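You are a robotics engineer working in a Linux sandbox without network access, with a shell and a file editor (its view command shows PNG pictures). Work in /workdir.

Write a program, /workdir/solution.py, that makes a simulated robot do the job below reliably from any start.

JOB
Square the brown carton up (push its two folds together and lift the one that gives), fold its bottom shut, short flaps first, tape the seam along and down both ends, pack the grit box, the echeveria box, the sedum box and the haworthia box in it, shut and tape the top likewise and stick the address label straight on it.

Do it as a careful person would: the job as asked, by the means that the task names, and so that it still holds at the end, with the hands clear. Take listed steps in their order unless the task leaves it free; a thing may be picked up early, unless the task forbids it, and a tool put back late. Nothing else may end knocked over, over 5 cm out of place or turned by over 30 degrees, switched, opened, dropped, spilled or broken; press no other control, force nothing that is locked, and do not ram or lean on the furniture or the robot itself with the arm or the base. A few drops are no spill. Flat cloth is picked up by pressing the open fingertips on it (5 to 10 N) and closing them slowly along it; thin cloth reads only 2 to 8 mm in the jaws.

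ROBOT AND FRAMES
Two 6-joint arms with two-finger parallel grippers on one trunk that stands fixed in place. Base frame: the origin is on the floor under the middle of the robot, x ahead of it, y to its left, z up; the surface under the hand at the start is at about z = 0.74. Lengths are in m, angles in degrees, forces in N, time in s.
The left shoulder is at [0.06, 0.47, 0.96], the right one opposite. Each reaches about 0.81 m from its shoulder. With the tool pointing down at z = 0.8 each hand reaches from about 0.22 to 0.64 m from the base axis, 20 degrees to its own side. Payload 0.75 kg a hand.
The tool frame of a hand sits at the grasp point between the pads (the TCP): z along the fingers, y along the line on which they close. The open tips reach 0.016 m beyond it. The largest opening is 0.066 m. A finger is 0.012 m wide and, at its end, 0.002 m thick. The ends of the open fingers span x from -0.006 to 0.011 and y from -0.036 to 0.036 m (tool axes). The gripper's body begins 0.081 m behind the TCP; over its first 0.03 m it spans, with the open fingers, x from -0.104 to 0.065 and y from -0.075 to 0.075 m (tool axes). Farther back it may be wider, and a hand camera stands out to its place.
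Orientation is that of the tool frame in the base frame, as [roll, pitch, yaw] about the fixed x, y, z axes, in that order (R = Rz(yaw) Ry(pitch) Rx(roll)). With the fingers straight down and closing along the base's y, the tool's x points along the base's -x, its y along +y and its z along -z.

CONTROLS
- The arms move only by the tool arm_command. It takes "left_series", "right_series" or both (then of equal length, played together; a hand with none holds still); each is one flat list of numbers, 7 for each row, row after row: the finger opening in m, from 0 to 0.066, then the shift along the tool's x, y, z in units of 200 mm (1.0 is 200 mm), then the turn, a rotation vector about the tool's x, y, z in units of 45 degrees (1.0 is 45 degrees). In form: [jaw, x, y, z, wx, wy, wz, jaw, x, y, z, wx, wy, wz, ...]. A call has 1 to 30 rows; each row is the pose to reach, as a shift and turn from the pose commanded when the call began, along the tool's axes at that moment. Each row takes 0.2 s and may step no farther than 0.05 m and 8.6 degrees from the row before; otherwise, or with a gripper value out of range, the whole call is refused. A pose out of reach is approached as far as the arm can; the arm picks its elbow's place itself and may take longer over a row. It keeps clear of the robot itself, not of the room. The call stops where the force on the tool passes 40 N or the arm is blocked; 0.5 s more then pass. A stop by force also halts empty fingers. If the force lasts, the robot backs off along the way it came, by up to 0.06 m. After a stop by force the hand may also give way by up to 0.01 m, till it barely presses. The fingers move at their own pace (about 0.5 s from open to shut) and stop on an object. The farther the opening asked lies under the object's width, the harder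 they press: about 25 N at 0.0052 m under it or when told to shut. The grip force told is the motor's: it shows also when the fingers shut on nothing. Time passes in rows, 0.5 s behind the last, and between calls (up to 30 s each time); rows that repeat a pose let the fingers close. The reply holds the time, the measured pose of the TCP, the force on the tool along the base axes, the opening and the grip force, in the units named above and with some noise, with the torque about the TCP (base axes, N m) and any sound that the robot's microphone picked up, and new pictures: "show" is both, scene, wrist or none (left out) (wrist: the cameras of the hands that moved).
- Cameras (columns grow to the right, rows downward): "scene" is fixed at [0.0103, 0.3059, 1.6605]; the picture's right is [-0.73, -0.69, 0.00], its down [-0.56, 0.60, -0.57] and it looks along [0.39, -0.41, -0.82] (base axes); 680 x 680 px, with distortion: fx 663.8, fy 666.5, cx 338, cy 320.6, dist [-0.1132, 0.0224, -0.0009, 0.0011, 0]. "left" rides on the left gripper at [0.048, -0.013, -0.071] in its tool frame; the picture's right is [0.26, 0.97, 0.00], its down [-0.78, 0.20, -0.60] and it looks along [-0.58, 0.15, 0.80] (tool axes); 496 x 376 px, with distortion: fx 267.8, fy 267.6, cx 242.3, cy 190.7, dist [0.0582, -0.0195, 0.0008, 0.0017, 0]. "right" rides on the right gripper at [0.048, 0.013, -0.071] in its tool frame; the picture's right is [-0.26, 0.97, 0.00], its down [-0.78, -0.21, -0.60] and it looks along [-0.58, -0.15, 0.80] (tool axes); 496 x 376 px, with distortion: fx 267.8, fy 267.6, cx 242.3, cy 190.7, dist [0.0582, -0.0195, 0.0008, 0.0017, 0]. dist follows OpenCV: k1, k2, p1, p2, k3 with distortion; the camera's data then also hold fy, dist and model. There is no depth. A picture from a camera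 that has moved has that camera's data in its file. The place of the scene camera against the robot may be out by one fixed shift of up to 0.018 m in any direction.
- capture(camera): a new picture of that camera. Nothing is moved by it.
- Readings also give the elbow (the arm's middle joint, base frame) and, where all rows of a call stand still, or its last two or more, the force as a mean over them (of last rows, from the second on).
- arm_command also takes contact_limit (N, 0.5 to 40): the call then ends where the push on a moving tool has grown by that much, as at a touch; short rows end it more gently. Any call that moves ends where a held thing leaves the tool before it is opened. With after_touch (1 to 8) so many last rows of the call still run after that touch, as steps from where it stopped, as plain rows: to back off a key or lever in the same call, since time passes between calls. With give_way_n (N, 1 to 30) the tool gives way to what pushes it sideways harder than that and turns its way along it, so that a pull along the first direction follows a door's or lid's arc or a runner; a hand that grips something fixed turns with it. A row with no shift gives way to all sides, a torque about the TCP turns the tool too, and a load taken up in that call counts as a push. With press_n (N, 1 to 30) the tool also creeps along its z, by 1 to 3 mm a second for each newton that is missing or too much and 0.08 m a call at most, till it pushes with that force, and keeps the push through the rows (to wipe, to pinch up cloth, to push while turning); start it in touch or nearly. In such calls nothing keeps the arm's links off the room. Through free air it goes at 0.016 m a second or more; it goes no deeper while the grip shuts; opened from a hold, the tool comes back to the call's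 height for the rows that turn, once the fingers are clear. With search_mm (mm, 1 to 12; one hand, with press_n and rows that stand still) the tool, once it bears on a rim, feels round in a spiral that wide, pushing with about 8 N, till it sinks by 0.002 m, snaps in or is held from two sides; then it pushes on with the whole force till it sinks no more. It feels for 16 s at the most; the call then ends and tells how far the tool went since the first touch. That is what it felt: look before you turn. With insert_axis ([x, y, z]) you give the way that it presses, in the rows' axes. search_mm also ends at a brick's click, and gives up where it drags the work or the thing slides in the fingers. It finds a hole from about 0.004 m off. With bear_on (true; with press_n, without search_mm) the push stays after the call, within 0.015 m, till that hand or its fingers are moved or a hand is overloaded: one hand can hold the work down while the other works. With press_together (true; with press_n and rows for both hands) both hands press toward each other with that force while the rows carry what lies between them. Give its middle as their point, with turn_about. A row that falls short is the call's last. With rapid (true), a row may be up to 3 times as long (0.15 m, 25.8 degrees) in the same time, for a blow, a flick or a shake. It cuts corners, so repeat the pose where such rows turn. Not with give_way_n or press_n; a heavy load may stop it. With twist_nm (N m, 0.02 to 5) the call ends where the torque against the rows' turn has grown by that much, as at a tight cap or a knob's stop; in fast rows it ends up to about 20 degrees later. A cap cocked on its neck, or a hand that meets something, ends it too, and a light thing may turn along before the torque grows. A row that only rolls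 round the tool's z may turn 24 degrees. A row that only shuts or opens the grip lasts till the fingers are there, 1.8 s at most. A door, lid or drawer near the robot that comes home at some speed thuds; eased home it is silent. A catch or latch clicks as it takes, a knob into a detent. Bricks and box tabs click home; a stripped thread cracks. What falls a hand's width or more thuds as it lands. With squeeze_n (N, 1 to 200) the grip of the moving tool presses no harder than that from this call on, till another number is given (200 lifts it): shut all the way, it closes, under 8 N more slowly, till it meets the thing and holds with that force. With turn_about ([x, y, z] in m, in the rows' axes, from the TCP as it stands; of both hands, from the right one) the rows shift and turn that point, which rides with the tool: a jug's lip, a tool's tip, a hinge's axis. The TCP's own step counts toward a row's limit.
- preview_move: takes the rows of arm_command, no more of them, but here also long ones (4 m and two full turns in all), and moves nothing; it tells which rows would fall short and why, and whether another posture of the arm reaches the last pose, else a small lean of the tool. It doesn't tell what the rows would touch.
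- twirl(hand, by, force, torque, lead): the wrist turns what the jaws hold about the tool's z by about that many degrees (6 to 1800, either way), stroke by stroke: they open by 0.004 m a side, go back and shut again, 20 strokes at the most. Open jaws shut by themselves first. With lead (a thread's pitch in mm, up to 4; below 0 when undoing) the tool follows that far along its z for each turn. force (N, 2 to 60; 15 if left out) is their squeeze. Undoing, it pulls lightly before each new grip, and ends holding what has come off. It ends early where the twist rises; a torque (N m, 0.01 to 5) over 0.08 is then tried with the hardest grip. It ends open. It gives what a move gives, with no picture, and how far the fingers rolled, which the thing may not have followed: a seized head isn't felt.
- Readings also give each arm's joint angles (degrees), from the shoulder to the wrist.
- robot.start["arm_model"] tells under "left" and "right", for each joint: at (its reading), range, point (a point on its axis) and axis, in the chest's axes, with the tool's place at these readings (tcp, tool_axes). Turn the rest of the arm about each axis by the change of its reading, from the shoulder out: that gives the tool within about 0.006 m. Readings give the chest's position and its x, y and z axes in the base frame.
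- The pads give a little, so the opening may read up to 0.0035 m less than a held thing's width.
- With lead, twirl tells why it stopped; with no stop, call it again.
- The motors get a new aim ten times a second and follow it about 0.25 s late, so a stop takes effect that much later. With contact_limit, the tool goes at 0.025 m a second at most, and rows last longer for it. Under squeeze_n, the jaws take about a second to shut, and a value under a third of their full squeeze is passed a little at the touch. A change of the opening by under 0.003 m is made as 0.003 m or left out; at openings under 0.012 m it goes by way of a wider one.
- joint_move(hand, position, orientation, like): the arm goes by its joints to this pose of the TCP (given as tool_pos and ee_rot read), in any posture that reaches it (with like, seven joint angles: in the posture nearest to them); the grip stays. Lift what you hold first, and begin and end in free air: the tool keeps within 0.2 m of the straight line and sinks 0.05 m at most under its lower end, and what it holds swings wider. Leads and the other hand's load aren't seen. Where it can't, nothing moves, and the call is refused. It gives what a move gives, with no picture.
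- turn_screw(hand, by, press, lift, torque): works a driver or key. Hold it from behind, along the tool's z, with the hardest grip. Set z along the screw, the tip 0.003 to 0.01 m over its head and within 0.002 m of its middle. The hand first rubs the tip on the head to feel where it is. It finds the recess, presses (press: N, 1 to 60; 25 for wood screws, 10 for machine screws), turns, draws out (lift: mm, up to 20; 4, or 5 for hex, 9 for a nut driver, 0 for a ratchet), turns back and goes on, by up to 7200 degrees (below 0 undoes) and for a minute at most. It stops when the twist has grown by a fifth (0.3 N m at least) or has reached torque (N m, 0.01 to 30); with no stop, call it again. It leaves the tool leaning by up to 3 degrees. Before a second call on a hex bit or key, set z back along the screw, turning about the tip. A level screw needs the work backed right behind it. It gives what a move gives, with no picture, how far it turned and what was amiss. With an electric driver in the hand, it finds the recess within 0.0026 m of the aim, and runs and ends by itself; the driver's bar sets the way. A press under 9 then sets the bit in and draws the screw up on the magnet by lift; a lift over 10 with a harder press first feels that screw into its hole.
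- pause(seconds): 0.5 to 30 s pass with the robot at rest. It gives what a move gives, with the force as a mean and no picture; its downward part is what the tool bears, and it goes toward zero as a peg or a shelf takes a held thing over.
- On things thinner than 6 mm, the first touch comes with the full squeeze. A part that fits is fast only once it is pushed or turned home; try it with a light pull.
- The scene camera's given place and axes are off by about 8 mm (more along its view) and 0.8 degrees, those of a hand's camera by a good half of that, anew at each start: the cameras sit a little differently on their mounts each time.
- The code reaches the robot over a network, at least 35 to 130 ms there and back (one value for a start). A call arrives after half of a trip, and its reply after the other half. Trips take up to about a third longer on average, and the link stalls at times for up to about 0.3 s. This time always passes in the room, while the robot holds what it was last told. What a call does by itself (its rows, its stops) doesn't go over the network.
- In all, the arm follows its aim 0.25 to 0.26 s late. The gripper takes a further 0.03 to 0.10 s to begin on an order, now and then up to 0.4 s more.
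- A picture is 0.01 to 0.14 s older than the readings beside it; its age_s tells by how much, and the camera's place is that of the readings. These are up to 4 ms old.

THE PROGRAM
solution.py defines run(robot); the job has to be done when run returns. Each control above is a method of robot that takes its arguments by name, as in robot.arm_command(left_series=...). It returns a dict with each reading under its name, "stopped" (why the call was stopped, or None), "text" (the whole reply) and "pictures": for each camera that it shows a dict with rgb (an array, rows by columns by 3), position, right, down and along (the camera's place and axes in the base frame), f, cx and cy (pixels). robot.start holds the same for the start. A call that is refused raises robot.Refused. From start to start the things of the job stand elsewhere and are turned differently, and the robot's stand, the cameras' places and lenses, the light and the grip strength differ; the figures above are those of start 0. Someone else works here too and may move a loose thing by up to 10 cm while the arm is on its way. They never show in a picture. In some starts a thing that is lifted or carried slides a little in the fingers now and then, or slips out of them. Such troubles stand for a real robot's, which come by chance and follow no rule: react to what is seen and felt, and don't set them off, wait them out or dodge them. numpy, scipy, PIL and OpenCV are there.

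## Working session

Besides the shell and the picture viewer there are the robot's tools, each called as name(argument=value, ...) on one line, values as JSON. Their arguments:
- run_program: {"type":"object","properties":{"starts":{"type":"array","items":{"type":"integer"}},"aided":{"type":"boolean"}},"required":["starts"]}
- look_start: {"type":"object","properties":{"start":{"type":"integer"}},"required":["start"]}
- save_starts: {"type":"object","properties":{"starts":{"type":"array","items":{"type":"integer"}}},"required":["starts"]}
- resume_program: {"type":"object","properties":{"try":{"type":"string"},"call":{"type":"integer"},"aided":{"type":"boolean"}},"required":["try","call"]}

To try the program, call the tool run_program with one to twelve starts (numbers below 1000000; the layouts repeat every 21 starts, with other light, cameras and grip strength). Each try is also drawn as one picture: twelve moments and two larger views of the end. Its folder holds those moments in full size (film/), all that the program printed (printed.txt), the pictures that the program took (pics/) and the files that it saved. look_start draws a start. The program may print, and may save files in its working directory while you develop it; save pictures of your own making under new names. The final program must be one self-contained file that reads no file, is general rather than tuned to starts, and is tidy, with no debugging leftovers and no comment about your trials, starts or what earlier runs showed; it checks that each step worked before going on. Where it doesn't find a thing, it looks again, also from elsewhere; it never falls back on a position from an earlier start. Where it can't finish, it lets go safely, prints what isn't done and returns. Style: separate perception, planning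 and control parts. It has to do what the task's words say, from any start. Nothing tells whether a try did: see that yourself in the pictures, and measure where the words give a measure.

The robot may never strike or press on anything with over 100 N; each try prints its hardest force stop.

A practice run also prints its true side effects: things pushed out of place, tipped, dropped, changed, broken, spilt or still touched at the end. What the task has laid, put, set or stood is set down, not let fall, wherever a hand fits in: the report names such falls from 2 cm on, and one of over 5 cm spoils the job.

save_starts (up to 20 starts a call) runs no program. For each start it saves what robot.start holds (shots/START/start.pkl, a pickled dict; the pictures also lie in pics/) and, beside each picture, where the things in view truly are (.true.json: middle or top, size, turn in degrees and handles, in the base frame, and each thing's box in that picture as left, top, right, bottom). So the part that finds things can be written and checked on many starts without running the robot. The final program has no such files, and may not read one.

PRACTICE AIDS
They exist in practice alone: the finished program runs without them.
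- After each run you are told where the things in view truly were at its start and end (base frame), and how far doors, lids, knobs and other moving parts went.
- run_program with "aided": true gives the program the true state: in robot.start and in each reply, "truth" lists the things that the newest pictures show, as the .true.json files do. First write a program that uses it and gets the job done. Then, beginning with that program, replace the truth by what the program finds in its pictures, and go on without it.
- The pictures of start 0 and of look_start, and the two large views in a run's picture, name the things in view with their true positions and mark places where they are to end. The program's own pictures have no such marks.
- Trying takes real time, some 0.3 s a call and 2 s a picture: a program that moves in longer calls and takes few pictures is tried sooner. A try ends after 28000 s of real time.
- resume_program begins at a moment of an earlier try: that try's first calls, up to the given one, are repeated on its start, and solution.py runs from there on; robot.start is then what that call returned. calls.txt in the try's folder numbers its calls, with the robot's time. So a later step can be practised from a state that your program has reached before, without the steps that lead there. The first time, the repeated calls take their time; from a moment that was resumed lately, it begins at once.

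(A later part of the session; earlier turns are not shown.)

run_program(starts=[118,81,82,83,85,87,90,91])

```text
start 118: the program ran to its end; ended at 1421 s after 944 calls; force stops 0; side effects: none; picture: runs/098_start118/film.png
truly, at the start (base frame, m): brown carton middle [0.43, -0.155, 0.742], turned -90.0 degrees; grit box middle [0.615, -0.047, 0.756], turned 151.0 degrees; brown carton inside top [0.388, -0.155, 0.818], turned -90.0 degrees; echeveria box middle [0.28, 0.183, 0.76], turned 100.0 degrees; sedum box middle [0.469, 0.041, 0.76], turned 115.0 degrees; haworthia box middle [0.427, 0.211, 0.76], turned -160.0 degrees; address label middle [0.578, 0.07, 0.815], turned -90.0 degrees; brown carton left bottom flap middle [0.348, -0.12, 0.748], turned to 0.0 degrees (shut 90.0, open 0.0); brown carton front bottom flap middle [0.344, -0.155, 0.742], turned to 0.0 degrees (shut 90.0, open 0.0); brown carton left wall middle [0.43, -0.12, 0.748], turned to 2.0 degrees (shut 90.0, open 0.0); brown carton back bottom flap middle [0.344, -0.305, 0.751], turned to 0.0 degrees (shut 90.0, open 0.0); brown carton left top flap middle [0.512, -0.12, 0.748], turned to 0.0 degrees (shut 90.0, open 0.0); brown carton front top flap middle [0.516, -0.155, 0.742], turned to 0.0 degrees (shut 90.0, open 0.0); brown carton back wall middle [0.43, -0.305, 0.751], turned to 178.0 degrees (shut 90.0, open 0.0); brown carton right bottom flap middle [0.347, -0.34, 0.744], turned to -0.0 degrees (shut 90.0, open 0.0); brown carton right wall middle [0.43, -0.34, 0.744], turned to 2.0 degrees (shut 90.0, open 0.0)
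truly, at the end (base frame, m): brown carton middle [0.465, -0.105, 0.79], turned -44.0 degrees; address label middle [0.433, -0.131, 0.84], turned -134.0 degrees; red tape gun middle [0.474, -0.559, 0.769], turned 11.0 degrees; brown carton right top flap middle [0.463, -0.208, 0.834], turned to 90.0 degrees (shut 90.0, open 0.0); brown carton back top flap middle [0.38, -0.183, 0.838], turned to 90.2 degrees (shut 90.0, open 0.0); brown carton back wall middle [0.353, -0.21, 0.79], turned to 87.7 degrees (shut 90.0, open 0.0); brown carton right wall middle [0.489, -0.236, 0.79], turned to 92.3 degrees (shut 90.0, open 0.0); brown carton front top flap middle [0.438, -0.132, 0.838], turned to 90.3 degrees (shut 90.0, open 0.0)
truly, parts that move: brown carton left bottom flap turns from 90 (shut) to 0 (open) degrees: 0 at the start, 0 to 135.8 on the way, 89.7 at the end; brown carton front bottom flap turns from 90 (shut) to 0 (open) degrees: 0 at the start, -1.3 to 90.3 on the way, 90 at the end; brown carton left wall turns from 90 (shut) to 0 (open) degrees: 2 at the start, 2 to 135 on the way, 92.3 at the end; brown carton back bottom flap turns from 90 (shut) to 0 (open) degrees: 0 at the start, -4.1 to 90.3 on the way, 90 at the end; brown carton left top flap turns from 90 (shut) to 0 (open) degrees: 0 at the start, 0 to 127 on the way, 90 at the end; brown carton front top flap turns from 90 (shut) to 0 (open) degrees: 0 at the start, -44.8 to 90.3 on the way, 90.3 at the end; brown carton back wall turns from 90 (shut) to 0 (open) degrees: 178 at the start, 45 to 178 on the way, 87.7 at the end; brown carton right bottom flap turns from 90 (shut) to 0 (open) degrees: -0 at the start, -0 to 131.9 on the way, 89.7 at the end
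The job is done.

start 81: the program ran to its end; ended at 1289 s after 805 calls; force stops 0; side effects: none; picture: runs/098_start81/film.png
truly, at the start (base frame, m): grit box middle [0.289, 0.307, 0.756], turned -157.0 degrees; brown carton inside top [0.449, -0.045, 0.818], turned -74.0 degrees; echeveria box middle [0.346, 0.147, 0.76], turned -1.0 degrees; sedum box middle [0.482, 0.316, 0.76], turned -99.0 degrees; haworthia box middle [0.502, 0.221, 0.76], turned -12.0 degrees; address label middle [0.632, 0.138, 0.815], turned -81.0 degrees; brown carton left bottom flap middle [0.4, -0.022, 0.748], turned to 0.0 degrees (shut 90.0, open 0.0); brown carton front bottom flap middle [0.406, -0.057, 0.742], turned to 0.0 degrees (shut 90.0, open 0.0); brown carton left wall middle [0.479, 0.001, 0.748], turned to 2.0 degrees (shut 90.0, open 0.0); brown carton back bottom flap middle [0.449, -0.201, 0.751], turned to 0.0 degrees (shut 90.0, open 0.0); label feeder middle [0.664, 0.144, 0.777], turned -81.0 degrees; brown carton right bottom flap middle [0.463, -0.233, 0.744], turned to -0.0 degrees (shut 90.0, open 0.0); brown carton back wall middle [0.532, -0.176, 0.751], turned to 178.0 degrees (shut 90.0, open 0.0); brown carton left top flap middle [0.558, 0.024, 0.748], turned to 0.0 degrees (shut 90.0, open 0.0); brown carton front top flap middle [0.572, -0.008, 0.742], turned to 0.0 degrees (shut 90.0, open 0.0); brown carton right wall middle [0.542, -0.21, 0.744], turned to 2.0 degrees (shut 90.0, open 0.0)
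truly, at the end (base frame, m): brown carton middle [0.465, -0.107, 0.79], turned -43.0 degrees; address label middle [0.435, -0.133, 0.84], turned -133.0 degrees; brown carton back top flap middle [0.382, -0.187, 0.838], turned to 90.2 degrees (shut 90.0, open 0.0); brown carton right top flap middle [0.465, -0.211, 0.834], turned to 89.9 degrees (shut 90.0, open 0.0); red tape gun middle [0.55, -0.417, 0.769], turned 23.0 degrees; brown carton back wall middle [0.356, -0.215, 0.79], turned to 87.8 degrees (shut 90.0, open 0.0); brown carton right wall middle [0.492, -0.238, 0.79], turned to 92.2 degrees (shut 90.0, open 0.0)
truly, parts that move: brown carton left bottom flap turns from 90 (shut) to 0 (open) degrees: 0 at the start, 0 to 132.4 on the way, 89.7 at the end; brown carton front bottom flap turns from 90 (shut) to 0 (open) degrees: 0 at the start, -1.5 to 90.3 on the way, 90 at the end; brown carton left wall turns from 90 (shut) to 0 (open) degrees: 2 at the start, 2 to 135 on the way, 92.2 at the end; brown carton back bottom flap turns from 90 (shut) to 0 (open) degrees: 0 at the start, -3.6 to 90.3 on the way, 90 at the end; brown carton right bottom flap turns from 90 (shut) to 0 (open) degrees: -0 at the start, -0 to 131.4 on the way, 89.7 at the end; brown carton back wall turns from 90 (shut) to 0 (open) degrees: 178 at the start, 45 to 178 on the way, 87.8 at the end; brown carton left top flap turns from 90 (shut) to 0 (open) degrees: 0 at the start, 0 to 127 on the way, 89.9 at the end; brown carton front top flap turns from 90 (shut) to 0 (open) degrees: 0 at the start, -39.3 to 90.1 on the way, 90.1 at the end
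The job is done.

start 82: the program ran to its end; ended at 1283 s after 812 calls; force stops 0; side effects: none; picture: runs/098_start82/film.png
truly, at the start (base frame, m): grit box middle [0.416, 0.211, 0.756], turned -53.0 degrees; brown carton inside top [0.438, -0.155, 0.818], turned -90.0 degrees; echeveria box middle [0.547, 0.202, 0.76], turned -17.0 degrees; sedum box middle [0.357, 0.067, 0.76], turned -28.0 degrees; haworthia box middle [0.499, 0.05, 0.76], turned 24.0 degrees; address label middle [0.628, 0.07, 0.815], turned -90.0 degrees; brown carton left bottom flap middle [0.398, -0.12, 0.748], turned to 0.0 degrees (shut 90.0, open 0.0); brown carton front bottom flap middle [0.394, -0.155, 0.742], turned to 0.0 degrees (shut 90.0, open 0.0); brown carton left wall middle [0.48, -0.12, 0.748], turned to 2.0 degrees (shut 90.0, open 0.0); brown carton back bottom flap middle [0.394, -0.305, 0.751], turned to 0.0 degrees (shut 90.0, open 0.0); label feeder middle [0.661, 0.07, 0.777], turned -90.0 degrees; brown carton left top flap middle [0.562, -0.12, 0.748], turned to 0.0 degrees (shut 90.0, open 0.0); brown carton back wall middle [0.48, -0.305, 0.751], turned to 178.0 degrees (shut 90.0, open 0.0); brown carton right bottom flap middle [0.398, -0.34, 0.744], turned to -0.0 degrees (shut 90.0, open 0.0); brown carton front top flap middle [0.566, -0.155, 0.742], turned to 0.0 degrees (shut 90.0, open 0.0); brown carton right wall middle [0.48, -0.34, 0.744], turned to 2.0 degrees (shut 90.0, open 0.0)
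truly, at the end (base frame, m): brown carton middle [0.468, -0.114, 0.79], turned -46.0 degrees; address label middle [0.434, -0.139, 0.84], turned -136.0 degrees; red tape gun middle [0.525, -0.562, 0.769], turned 11.0 degrees; brown carton right top flap middle [0.463, -0.218, 0.834], turned to 90.0 degrees (shut 90.0, open 0.0); brown carton back top flap middle [0.381, -0.191, 0.838], turned to 90.2 degrees (shut 90.0, open 0.0); brown carton back wall middle [0.354, -0.218, 0.79], turned to 87.9 degrees (shut 90.0, open 0.0); brown carton right wall middle [0.489, -0.246, 0.79], turned to 92.1 degrees (shut 90.0, open 0.0); brown carton front top flap middle [0.44, -0.141, 0.838], turned to 90.3 degrees (shut 90.0, open 0.0)
truly, parts that move: brown carton left bottom flap turns from 90 (shut) to 0 (open) degrees: 0 at the start, 0 to 130.3 on the way, 89.7 at the end; brown carton front bottom flap turns from 90 (shut) to 0 (open) degrees: 0 at the start, -3.2 to 90.3 on the way, 90 at the end; brown carton left wall turns from 90 (shut) to 0 (open) degrees: 2 at the start, 2 to 135 on the way, 92.1 at the end; brown carton back bottom flap turns from 90 (shut) to 0 (open) degrees: 0 at the start, -4.4 to 90.3 on the way, 90 at the end; brown carton left top flap turns from 90 (shut) to 0 (open) degrees: 0 at the start, 0 to 126.9 on the way, 90 at the end; brown carton back wall turns from 90 (shut) to 0 (open) degrees: 178 at the start, 45 to 178 on the way, 87.9 at the end; brown carton right bottom flap turns from 90 (shut) to 0 (open) degrees: -0 at the start, -0 to 129.4 on the way, 89.7 at the end; brown carton front top flap turns from 90 (shut) to 0 (open) degrees: 0 at the start, -48.6 to 90.3 on the way, 90.3 at the end
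The job is done.

start 83: the program ran to its end; ended at 1312 s after 824 calls; force stops 0; side effects: none; picture: runs/098_start83/film.png
truly, at the start (base frame, m): brown carton middle [0.466, -0.143, 0.742], turned -99.0 degrees; grit box middle [0.532, 0.084, 0.756], turned -17.0 degrees; brown carton inside top [0.425, -0.137, 0.818], turned -99.0 degrees; echeveria box middle [0.348, 0.098, 0.76], turned -79.0 degrees; sedum box middle [0.541, 0.26, 0.76], turned -112.0 degrees; haworthia box middle [0.361, 0.239, 0.76], turned 69.0 degrees; address label middle [0.628, 0.12, 0.815], turned -90.0 degrees; brown carton left bottom flap middle [0.391, -0.096, 0.748], turned to 0.0 degrees (shut 90.0, open 0.0); brown carton front bottom flap middle [0.381, -0.13, 0.742], turned to 0.0 degrees (shut 90.0, open 0.0); label feeder middle [0.661, 0.12, 0.777], turned -90.0 degrees; brown carton left wall middle [0.472, -0.109, 0.748], turned to 2.0 degrees (shut 90.0, open 0.0); brown carton back bottom flap middle [0.357, -0.278, 0.751], turned to 0.0 degrees (shut 90.0, open 0.0); brown carton right bottom flap middle [0.355, -0.313, 0.744], turned to -0.0 degrees (shut 90.0, open 0.0); brown carton left top flap middle [0.553, -0.122, 0.748], turned to 0.0 degrees (shut 90.0, open 0.0); brown carton back wall middle [0.442, -0.291, 0.751], turned to 178.0 degrees (shut 90.0, open 0.0); brown carton front top flap middle [0.552, -0.157, 0.742], turned to 0.0 degrees (shut 90.0, open 0.0)
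truly, at the end (base frame, m): brown carton middle [0.457, -0.099, 0.79], turned -44.0 degrees; address label middle [0.428, -0.126, 0.84], turned -134.0 degrees; red tape gun middle [0.532, -0.509, 0.769], turned 9.0 degrees; brown carton right top flap middle [0.455, -0.203, 0.834], turned to 90.0 degrees (shut 90.0, open 0.0); brown carton back top flap middle [0.373, -0.178, 0.838], turned to 90.2 degrees (shut 90.0, open 0.0); brown carton back wall middle [0.346, -0.205, 0.79], turned to 88.0 degrees (shut 90.0, open 0.0); brown carton right wall middle [0.481, -0.231, 0.79], turned to 92.0 degrees (shut 90.0, open 0.0)
truly, parts that move: brown carton left bottom flap turns from 90 (shut) to 0 (open) degrees: 0 at the start, 0 to 134.9 on the way, 89.7 at the end; brown carton front bottom flap turns from 90 (shut) to 0 (open) degrees: 0 at the start, -1.5 to 90.3 on the way, 90 at the end; brown carton left wall turns from 90 (shut) to 0 (open) degrees: 2 at the start, 2 to 135 on the way, 92 at the end; brown carton back bottom flap turns from 90 (shut) to 0 (open) degrees: 0 at the start, -2.5 to 90.3 on the way, 90 at the end; brown carton right bottom flap turns from 90 (shut) to 0 (open) degrees: -0 at the start, -0 to 132.2 on the way, 89.7 at the end; brown carton left top flap turns from 90 (shut) to 0 (open) degrees: 0 at the start, 0 to 127 on the way, 90 at the end; brown carton back wall turns from 90 (shut) to 0 (open) degrees: 178 at the start, 45 to 178 on the way, 88 at the end; brown carton front top flap turns from 90 (shut) to 0 (open) degrees: 0 at the start, -44.5 to 90.3 on the way, 90.3 at the end
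The job is done.

start 85: the program ran to its end; ended at 1482 s after 965 calls; force stops 0; side effects: none; picture: runs/098_start85/film.png
truly, at the start (base frame, m): brown carton middle [0.404, -0.047, 0.742], turned -82.0 degrees; grit box middle [0.575, 0.207, 0.756], turned -11.0 degrees; brown carton inside top [0.362, -0.053, 0.818], turned -82.0 degrees; echeveria box middle [0.364, 0.138, 0.76], turned 8.0 degrees; sedum box middle [0.445, 0.259, 0.76], turned -9.0 degrees; haworthia box middle [0.516, 0.12, 0.76], turned -7.0 degrees; address label middle [0.642, 0.065, 0.815], turned -70.0 degrees; brown carton left bottom flap middle [0.317, -0.024, 0.748], turned to 0.0 degrees (shut 90.0, open 0.0); brown carton front bottom flap middle [0.319, -0.059, 0.742], turned to 0.0 degrees (shut 90.0, open 0.0); brown carton left wall middle [0.399, -0.012, 0.748], turned to 2.0 degrees (shut 90.0, open 0.0); brown carton back bottom flap middle [0.34, -0.207, 0.751], turned to 0.0 degrees (shut 90.0, open 0.0); brown carton back wall middle [0.425, -0.195, 0.751], turned to 178.0 degrees (shut 90.0, open 0.0); brown carton right bottom flap middle [0.349, -0.242, 0.744], turned to -0.0 degrees (shut 90.0, open 0.0); brown carton left top flap middle [0.481, 0.0, 0.748], turned to 0.0 degrees (shut 90.0, open 0.0); brown carton front top flap middle [0.489, -0.034, 0.742], turned to 0.0 degrees (shut 90.0, open 0.0); brown carton right wall middle [0.43, -0.23, 0.744], turned to 2.0 degrees (shut 90.0, open 0.0)
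truly, at the end (base frame, m): brown carton middle [0.446, -0.113, 0.79], turned -46.0 degrees; address label middle [0.416, -0.145, 0.84], turned -138.0 degrees; brown carton right top flap middle [0.441, -0.217, 0.834], turned to 89.9 degrees (shut 90.0, open 0.0); brown carton back top flap middle [0.359, -0.19, 0.838], turned to 90.2 degrees (shut 90.0, open 0.0); brown carton back wall middle [0.332, -0.216, 0.79], turned to 87.9 degrees (shut 90.0, open 0.0); brown carton right wall middle [0.467, -0.245, 0.79], turned to 92.1 degrees (shut 90.0, open 0.0); red tape gun middle [0.584, -0.495, 0.769], turned 5.0 degrees; brown carton front top flap middle [0.419, -0.14, 0.838], turned to 90.1 degrees (shut 90.0, open 0.0)
truly, parts that move: brown carton left bottom flap turns from 90 (shut) to 0 (open) degrees: 0 at the start, 0 to 129.9 on the way, 89.7 at the end; brown carton front bottom flap turns from 90 (shut) to 0 (open) degrees: 0 at the start, -1 to 90.3 on the way, 90 at the end; brown carton left wall turns from 90 (shut) to 0 (open) degrees: 2 at the start, 2 to 135 on the way, 92.1 at the end; brown carton back bottom flap turns from 90 (shut) to 0 (open) degrees: 0 at the start, -2.4 to 90.3 on the way, 90 at the end; brown carton back wall turns from 90 (shut) to 0 (open) degrees: 178 at the start, 45 to 178 on the way, 87.9 at the end; brown carton right bottom flap turns from 90 (shut) to 0 (open) degrees: -0 at the start, -0 to 126.1 on the way, 89.7 at the end; brown carton left top flap turns from 90 (shut) to 0 (open) degrees: 0 at the start, 0 to 126.9 on the way, 89.9 at the end; brown carton front top flap turns from 90 (shut) to 0 (open) degrees: 0 at the start, -41.6 to 90.2 on the way, 90.1 at the end
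The job is done.

start 87: the program ran to its end; ended at 1786 s after 1293 calls; force stops 0; side effects: none; picture: runs/098_start87/film.png
truly, at the start (base frame, m): brown carton middle [0.447, -0.096, 0.742], turned -65.0 degrees; grit box middle [0.429, 0.358, 0.756], turned 17.0 degrees; brown carton inside top [0.409, -0.114, 0.818], turned -65.0 degrees; echeveria box middle [0.357, 0.162, 0.76], turned -179.0 degrees; sedum box middle [0.387, 0.26, 0.76], turned -179.0 degrees; haworthia box middle [0.491, 0.144, 0.76], turned -26.0 degrees; address label middle [0.607, 0.055, 0.815], turned -91.0 degrees; brown carton left bottom flap middle [0.357, -0.099, 0.748], turned to 0.0 degrees (shut 90.0, open 0.0); brown carton front bottom flap middle [0.369, -0.133, 0.742], turned to 0.0 degrees (shut 90.0, open 0.0); brown carton left wall middle [0.432, -0.064, 0.748], turned to 2.0 degrees (shut 90.0, open 0.0); brown carton left top flap middle [0.506, -0.029, 0.748], turned to 0.0 degrees (shut 90.0, open 0.0); brown carton front top flap middle [0.525, -0.059, 0.742], turned to 0.0 degrees (shut 90.0, open 0.0); brown carton back bottom flap middle [0.433, -0.268, 0.751], turned to 0.0 degrees (shut 90.0, open 0.0); brown carton back wall middle [0.511, -0.231, 0.751], turned to 178.0 degrees (shut 90.0, open 0.0); brown carton right bottom flap middle [0.452, -0.298, 0.744], turned to -0.0 degrees (shut 90.0, open 0.0); brown carton right wall middle [0.526, -0.263, 0.744], turned to 2.0 degrees (shut 90.0, open 0.0)
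truly, at the end (base frame, m): brown carton middle [0.477, -0.103, 0.79], turned -43.0 degrees; address label middle [0.443, -0.13, 0.841], turned -134.0 degrees; red tape gun middle [0.526, -0.471, 0.769], turned 34.0 degrees; brown carton back top flap middle [0.394, -0.183, 0.838], turned to 90.2 degrees (shut 90.0, open 0.0); brown carton right top flap middle [0.478, -0.206, 0.834], turned to 90.0 degrees (shut 90.0, open 0.0); brown carton back wall middle [0.368, -0.211, 0.79], turned to 87.9 degrees (shut 90.0, open 0.0); brown carton right wall middle [0.505, -0.234, 0.79], turned to 92.1 degrees (shut 90.0, open 0.0)
truly, parts that move: brown carton left bottom flap turns from 90 (shut) to 0 (open) degrees: 0 at the start, 0 to 134.7 on the way, 89.7 at the end; brown carton front bottom flap turns from 90 (shut) to 0 (open) degrees: 0 at the start, -2.1 to 90.3 on the way, 90 at the end; brown carton left wall turns from 90 (shut) to 0 (open) degrees: 2 at the start, 2 to 135 on the way, 92.1 at the end; brown carton left top flap turns from 90 (shut) to 0 (open) degrees: 0 at the start, 0 to 127 on the way, 90 at the end; brown carton front top flap turns from 90 (shut) to 0 (open) degrees: 0 at the start, -42.2 to 90.3 on the way, 90.3 at the end; brown carton back bottom flap turns from 90 (shut) to 0 (open) degrees: 0 at the start, -4.2 to 90.3 on the way, 90 at the end; brown carton back wall turns from 90 (shut) to 0 (open) degrees: 178 at the start, 45 to 178 on the way, 87.9 at the end; brown carton right bottom flap turns from 90 (shut) to 0 (open) degrees: -0 at the start, -0 to 132.1 on the way, 89.7 at the end
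Could not pack the grit box: the left arm was stopped on its way: stopped (left hand): the held thing left the tool; the commanded pose is now the measured one.
Could not pack the grit box: the grit box could not be packed.
Could not pack the grit box: a move was stopped: stopped in row 6 (right hand): the held thing left the tool; the commanded pose is now the measured one.
Could not shut and tape the top: a move was stopped: stopped in row 16 (right hand): the held thing left the tool; the commanded pose is now the measured one.
While backing out, the tape gun has left the hand.
The job is done.

start 90: the program ran to its end; ended at 1248 s after 825 calls; force stops 0; side effects: none; picture: runs/098_start90/film.png
truly, at the start (base frame, m): brown carton middle [0.485, -0.139, 0.742], turned -104.0 degrees; grit box middle [0.582, 0.19, 0.756], turned -86.0 degrees; brown carton inside top [0.444, -0.128, 0.818], turned -104.0 degrees; echeveria box middle [0.369, 0.156, 0.76], turned -20.0 degrees; sedum box middle [0.471, 0.264, 0.76], turned 117.0 degrees; haworthia box middle [0.503, 0.052, 0.76], turned 179.0 degrees; address label middle [0.662, 0.095, 0.815], turned -79.0 degrees; brown carton left bottom flap middle [0.414, -0.085, 0.748], turned to 0.0 degrees (shut 90.0, open 0.0); brown carton front bottom flap middle [0.401, -0.118, 0.742], turned to 0.0 degrees (shut 90.0, open 0.0); brown carton back bottom flap middle [0.365, -0.263, 0.751], turned to 0.0 degrees (shut 90.0, open 0.0); brown carton left wall middle [0.494, -0.104, 0.748], turned to 2.0 degrees (shut 90.0, open 0.0); brown carton back wall middle [0.449, -0.284, 0.751], turned to 178.0 degrees (shut 90.0, open 0.0); brown carton left top flap middle [0.574, -0.124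, 0.748], turned to 0.0 degrees (shut 90.0, open 0.0); brown carton front top flap middle [0.569, -0.159, 0.742], turned to 0.0 degrees (shut 90.0, open 0.0)
truly, at the end (base frame, m): brown carton middle [0.466, -0.103, 0.79], turned -45.0 degrees; address label middle [0.436, -0.129, 0.841], turned -137.0 degrees; red tape gun middle [0.551, -0.524, 0.769], turned 0.0 degrees; brown carton right top flap middle [0.462, -0.207, 0.834], turned to 90.0 degrees (shut 90.0, open 0.0); brown carton back top flap middle [0.38, -0.181, 0.838], turned to 90.2 degrees (shut 90.0, open 0.0); brown carton back wall middle [0.352, -0.208, 0.79], turned to 87.9 degrees (shut 90.0, open 0.0); brown carton right wall middle [0.488, -0.235, 0.79], turned to 92.1 degrees (shut 90.0, open 0.0)
truly, parts that move: brown carton left bottom flap turns from 90 (shut) to 0 (open) degrees: 0 at the start, 0 to 136 on the way, 89.7 at the end; brown carton front bottom flap turns from 90 (shut) to 0 (open) degrees: 0 at the start, -1.5 to 90.3 on the way, 90 at the end; brown carton back bottom flap turns from 90 (shut) to 0 (open) degrees: 0 at the start, -1.4 to 90.3 on the way, 90 at the end; brown carton left wall turns from 90 (shut) to 0 (open) degrees: 2 at the start, 2 to 135 on the way, 92.1 at the end; brown carton back wall turns from 90 (shut) to 0 (open) degrees: 178 at the start, 45 to 178 on the way, 87.9 at the end; brown carton left top flap turns from 90 (shut) to 0 (open) degrees: 0 at the start, 0 to 126.9 on the way, 90 at the end; brown carton front top flap turns from 90 (shut) to 0 (open) degrees: 0 at the start, -47.7 to 90.3 on the way, 90.3 at the end; brown carton back top flap turns from 90 (shut) to 0 (open) degrees: 0 at the start, -74.3 to 90.3 on the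 way, 90.2 at the end
The job is done.

start 91: the program ran to its end; ended at 1322 s after 849 calls; force stops 0; side effects: none; picture: runs/098_start91/film.png
truly, at the start (base frame, m): brown carton middle [0.496, -0.142, 0.742], turned -78.0 degrees; grit box middle [0.356, 0.29, 0.756], turned -163.0 degrees; brown carton inside top [0.455, -0.151, 0.818], turned -78.0 degrees; echeveria box middle [0.535, 0.042, 0.76], turned -109.0 degrees; sedum box middle [0.389, 0.097, 0.76], turned -68.0 degrees; haworthia box middle [0.464, 0.235, 0.76], turned 22.0 degrees; address label middle [0.627, 0.104, 0.815], turned -83.0 degrees; brown carton left bottom flap middle [0.408, -0.125, 0.748], turned to 0.0 degrees (shut 90.0, open 0.0); brown carton front bottom flap middle [0.411, -0.16, 0.742], turned to 0.0 degrees (shut 90.0, open 0.0); brown carton left wall middle [0.488, -0.107, 0.748], turned to 2.0 degrees (shut 90.0, open 0.0); label feeder middle [0.659, 0.108, 0.777], turned -83.0 degrees; brown carton back bottom flap middle [0.444, -0.307, 0.751], turned to 0.0 degrees (shut 90.0, open 0.0); brown carton left top flap middle [0.569, -0.089, 0.748], turned to 0.0 degrees (shut 90.0, open 0.0); brown carton front top flap middle [0.58, -0.123, 0.742], turned to 0.0 degrees (shut 90.0, open 0.0); brown carton right bottom flap middle [0.455, -0.34, 0.744], turned to -0.0 degrees (shut 90.0, open 0.0); brown carton back wall middle [0.528, -0.288, 0.751], turned to 178.0 degrees (shut 90.0, open 0.0)
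truly, at the end (base frame, m): brown carton middle [0.458, -0.111, 0.79], turned -44.0 degrees; address label middle [0.426, -0.139, 0.84], turned -136.0 degrees; brown carton back top flap middle [0.373, -0.19, 0.838], turned to 90.2 degrees (shut 90.0, open 0.0); brown carton right top flap middle [0.455, -0.214, 0.834], turned to 89.9 degrees (shut 90.0, open 0.0); red tape gun middle [0.563, -0.478, 0.769], turned 13.0 degrees; brown carton back wall middle [0.346, -0.217, 0.79], turned to 87.9 degrees (shut 90.0, open 0.0); brown carton right wall middle [0.482, -0.242, 0.79], turned to 92.1 degrees (shut 90.0, open 0.0)
truly, parts that move: brown carton left bottom flap turns from 90 (shut) to 0 (open) degrees: 0 at the start, 0 to 135 on the way, 89.7 at the end; brown carton front bottom flap turns from 90 (shut) to 0 (open) degrees: 0 at the start, -0.3 to 90.3 on the way, 90 at the end; brown carton left wall turns from 90 (shut) to 0 (open) degrees: 2 at the start, 2 to 135 on the way, 92.1 at the end; brown carton back bottom flap turns from 90 (shut) to 0 (open) degrees: 0 at the start, -2.2 to 90.3 on the way, 90 at the end; brown carton left top flap turns from 90 (shut) to 0 (open) degrees: 0 at the start, 0 to 126.9 on the way, 89.9 at the end; brown carton front top flap turns from 90 (shut) to 0 (open) degrees: 0 at the start, -35.6 to 90.3 on the way, 90.2 at the end; brown carton right bottom flap turns from 90 (shut) to 0 (open) degrees: -0 at the start, -0 to 131.8 on the way, 89.7 at the end; brown carton back wall turns from 90 (shut) to 0 (open) degrees: 178 at the start, 45 to 178 on the way, 87.9 at the end
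The job is done.
```

View /workdir/runs/098_start87/film.png

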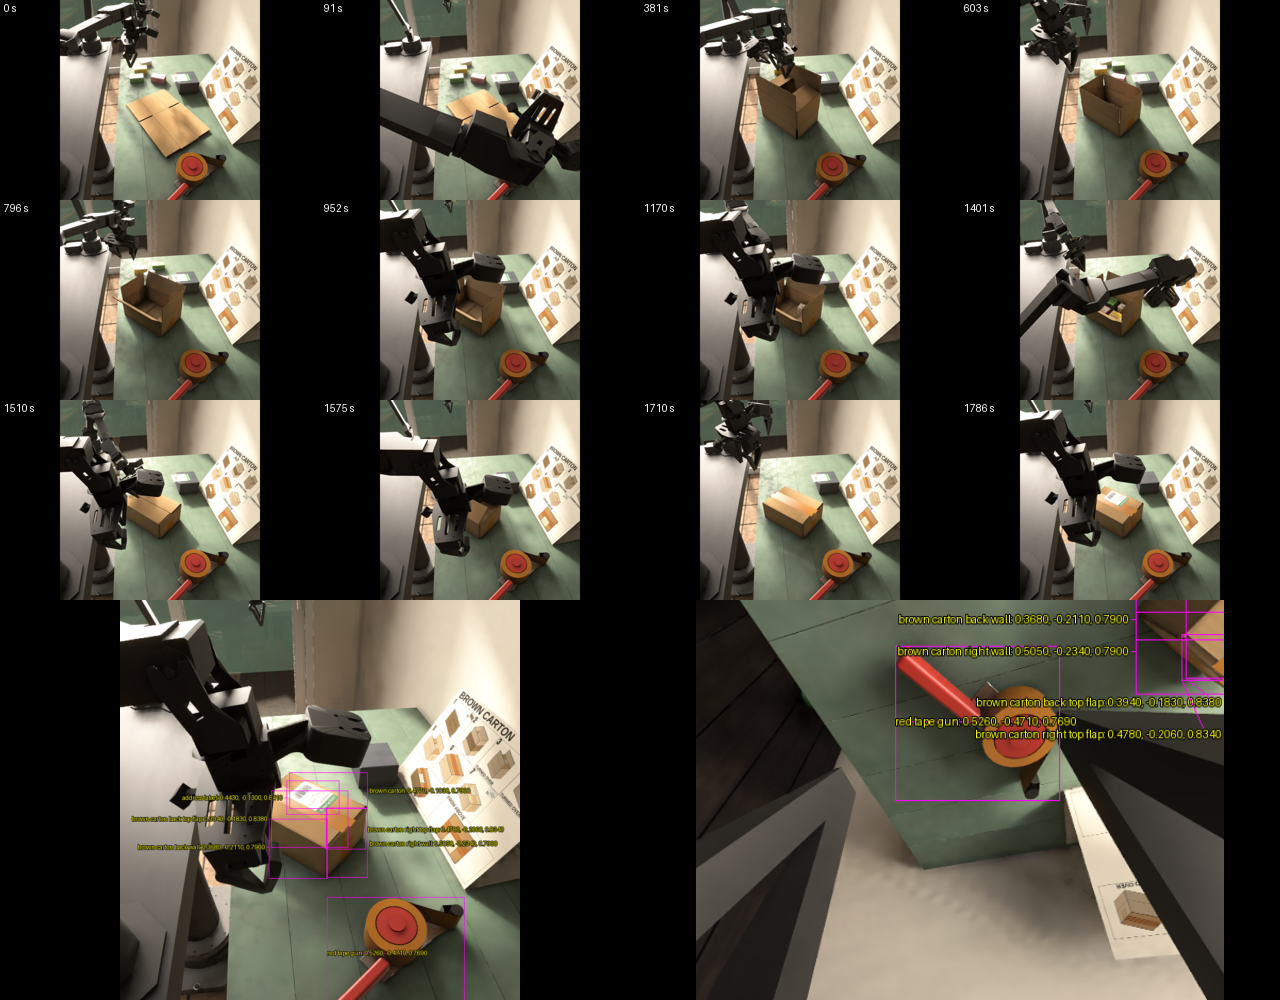

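```bash
cd /workdir && ls runs/098_start87 runs/098_start87/film && cat runs/098_start87/printed.txt && cmp solution.py old/solution_098.py && echo same
```

```text
runs/098_start87:
calls.txt
film
film.png
pics
printed.txt
solution.py

runs/098_start87/film:
00_0s.png
01_91s.png
02_381s.png
03_603s.png
04_796s.png
05_952s.png
06_1170s.png
07_1401s.png
08_1510s.png
09_1575s.png
10_1710s.png
11_1786s.png
Could not pack the grit box: the left arm was stopped on its way: stopped (left hand): the held thing left the tool; the commanded pose is now the measured one.
Could not pack the grit box: the grit box could not be packed.
Could not pack the grit box: a move was stopped: stopped in row 6 (right hand): the held thing left the tool; the commanded pose is now the measured one.
Could not shut and tape the top: a move was stopped: stopped in row 16 (right hand): the held thing left the tool; the commanded pose is now the measured one.
While backing out, the tape gun has left the hand.
The job is done.
same
```

```bash
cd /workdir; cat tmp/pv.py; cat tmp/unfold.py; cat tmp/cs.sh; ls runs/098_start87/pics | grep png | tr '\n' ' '
```

```text
"""pv.py RUN cols scale name... : raw pictures of a plain run"""
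import sys, glob, cv2, numpy as np
d = glob.glob('/workdir/runs/%s*' % sys.argv[1])[0]; cols, sc = int(sys.argv[2]), float(sys.argv[3]); ims = []
for n in sys.argv[4:]:
    f = glob.glob(d + '/pics/%03d_*.png' % int(n))[0]; im = cv2.imread(f)
    s = sc * 376 / im.shape[0]; im = cv2.resize(im, None, fx=s, fy=s, interpolation=cv2.INTER_AREA if s < 1 else cv2.INTER_CUBIC)
    cv2.putText(im, f.split('/')[-1][:-4], (4, 14), 0, 0.5, (0, 255, 255), 1); ims.append(im)
H = max(i.shape[0] for i in ims); W = max(i.shape[1] for i in ims); M = np.zeros(((len(ims) + cols - 1) // cols * H, cols * W, 3), np.uint8)
for k, im in enumerate(ims): M[k // cols * H:k // cols * H + im.shape[0], k % cols * W:k % cols * W + im.shape[1]] = im
cv2.imwrite('/workdir/tmp/m.png', M)
"""unfold.py RUN n... : the left end wall, the top and the right end wall as each picture shows them (2 px/mm)"""
from vw import *
import sys
ims = []
for arg in sys.argv[1:]:
    run, n = arg.split(':'); v = {v.meta['n']: v for v in views(run)}[int(n)]
    DEV.truth = v.meta['truth']; c, K = tube(); R = rz(wrap(heading(K[:, 0]) + 48, 180) - 48); top = c + 0.05 * UP
    s = np.arange(-0.215, 0.215, 0.0005); y = np.arange(0.05, -0.05, -0.0005); E = 0.1118
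    P = np.stack(np.broadcast_arrays(np.clip(s, -E, E)[None], y[:, None], -np.maximum(np.abs(s) - E, 0)[None]), -1) @ R.T + top
    im = np.uint8(np.nan_to_num(v.sample(np.float32(v.rgb), P)))
    for d in range(0, 101, 10):
        for sg in (-1, 1): x = int((sg * (E + d / 1000) + 0.215) * 2000); cv2.line(im, (x, 0), (x, 22 if d % 50 else 44), (255, 255, 255), 1)
    cv2.putText(im, arg, (400, 14), 0, 0.45, (255, 255, 0), 1); ims.append(im)
sheet(ims, 1)
#!/bin/sh
# cs RUN t0 t1 : compact call string of a plain run
awk -v a=$2 -v b=$3 '$2>a && $2<b {printf "%s", substr($4,1,1); if ($1%10==0) printf " %s/%d ", $1, $2}' /workdir/runs/$1/calls.txt; echo
000_left.png 000_right.png 000_scene.png 011_left.png 012_scene.png 015_left.png 016_scene.png 019_left.png 020_scene.png 024_left.png 025_scene.png 029_left.png 030_scene.png 034_left.png 035_scene.png 044_left.png 045_scene.png 051_left.png 052_scene.png 060_left.png 061_scene.png 075_right.png 076_scene.png 079_right.png 080_scene.png 086_right.png 087_scene.png 093_right.png 094_scene.png 1003_right.png 1012_left.png 1016_left.png 1022_right.png 1023_scene.png 1030_left.png 1033_left.png 103_right.png 104_scene.png 1052_right.png 1055_right.png 1066_right.png 1072_left.png 1077_right.png 1078_scene.png 1087_left.png 1088_right.png 1089_scene.png 1098_left.png 109_right.png 1104_right.png 1105_scene.png 110_scene.png 1113_left.png 1114_right.png 1115_scene.png 1143_right.png 1144_scene.png 1145_left.png 114_right.png 1151_right.png 1157_right.png 1158_scene.png 115_scene.png 1163_right.png 1180_left.png 1184_right.png 1185_scene.png 1189_right.png 1190_scene.png 119_right.png 1207_right.png 1208_scene.png 120_scene.png 1223_right.png 1224_scene.png 1225_left.png 1231_right.png 1238_left.png 1239_scene.png 1269_left.png 1276_right.png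 1277_scene.png 1282_right.png 1287_left.png 128_right.png 1292_right.png 1293_scene.png 129_scene.png 1319_left.png 1324_right.png 1325_scene.png 140_right.png 145_right.png 148_right.png 155_left.png 158_left.png 163_left.png 167_scene.png 172_left.png 175_left.png 191_left.png 192_right.png 193_scene.png 201_left.png 205_right.png 206_scene.png 214_left.png 215_right.png 217_scene.png 240_left.png 244_right.png 245_scene.png 253_right.png 254_scene.png 266_left.png 272_right.png 273_scene.png 281_left.png 282_right.png 283_scene.png 292_left.png 298_right.png 299_scene.png 306_left.png 307_right.png 308_scene.png 336_right.png 337_scene.png 338_left.png 345_right.png 353_left.png 354_scene.png 386_left.png 392_right.png 393_scene.png 398_right.png 408_left.png 409_right.png 410_scene.png 425_left.png 432_right.png 433_scene.png 443_left.png 444_right.png 445_scene.png 460_left.png 466_right.png 467_scene.png 471_left.png 475_right.png 476_scene.png 482_left.png 485_left.png 498_left.png 502_right.png 503_scene.png 507_left.png 511_right.png 512_scene.png 518_left.png 522_left.png 527_right.png 528_scene.png 533_right.png 537_right.png 540_right.png 546_left.png 549_left.png 553_left.png 557_scene.png 563_left.png 568_left.png 573_right.png 574_scene.png 581_left.png 586_left.png 591_right.png 592_scene.png 606_left.png 611_right.png 612_scene.png 618_right.png 622_right.png 625_right.png 631_left.png 634_left.png 638_left.png 642_scene.png 646_right.png 650_right.png 653_right.png 660_left.png 663_left.png 667_left.png 671_scene.png 676_left.png 680_left.png 685_right.png 686_scene.png 692_right.png 696_right.png 699_right.png 705_left.png 708_left.png 712_left.png 716_scene.png 720_right.png 724_right.png 727_right.png 734_left.png 737_left.png 741_left.png 745_scene.png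 750_left.png 754_left.png 759_right.png 760_scene.png 768_left.png 772_left.png 776_left.png 781_right.png 782_scene.png 795_left.png 800_right.png 801_scene.png 808_left.png 811_left.png 826_left.png 829_right.png 830_scene.png 834_left.png 838_right.png 839_scene.png 843_right.png 846_right.png 863_left.png 866_right.png 867_scene.png 871_left.png 875_right.png 876_scene.png 880_right.png 883_right.png 895_right.png 902_left.png 905_left.png 926_right.png 929_right.png 941_right.png 947_left.png 951_left.png 957_right.png 958_scene.png 966_left.png 970_left.png 990_right.png 993_right.png 
```

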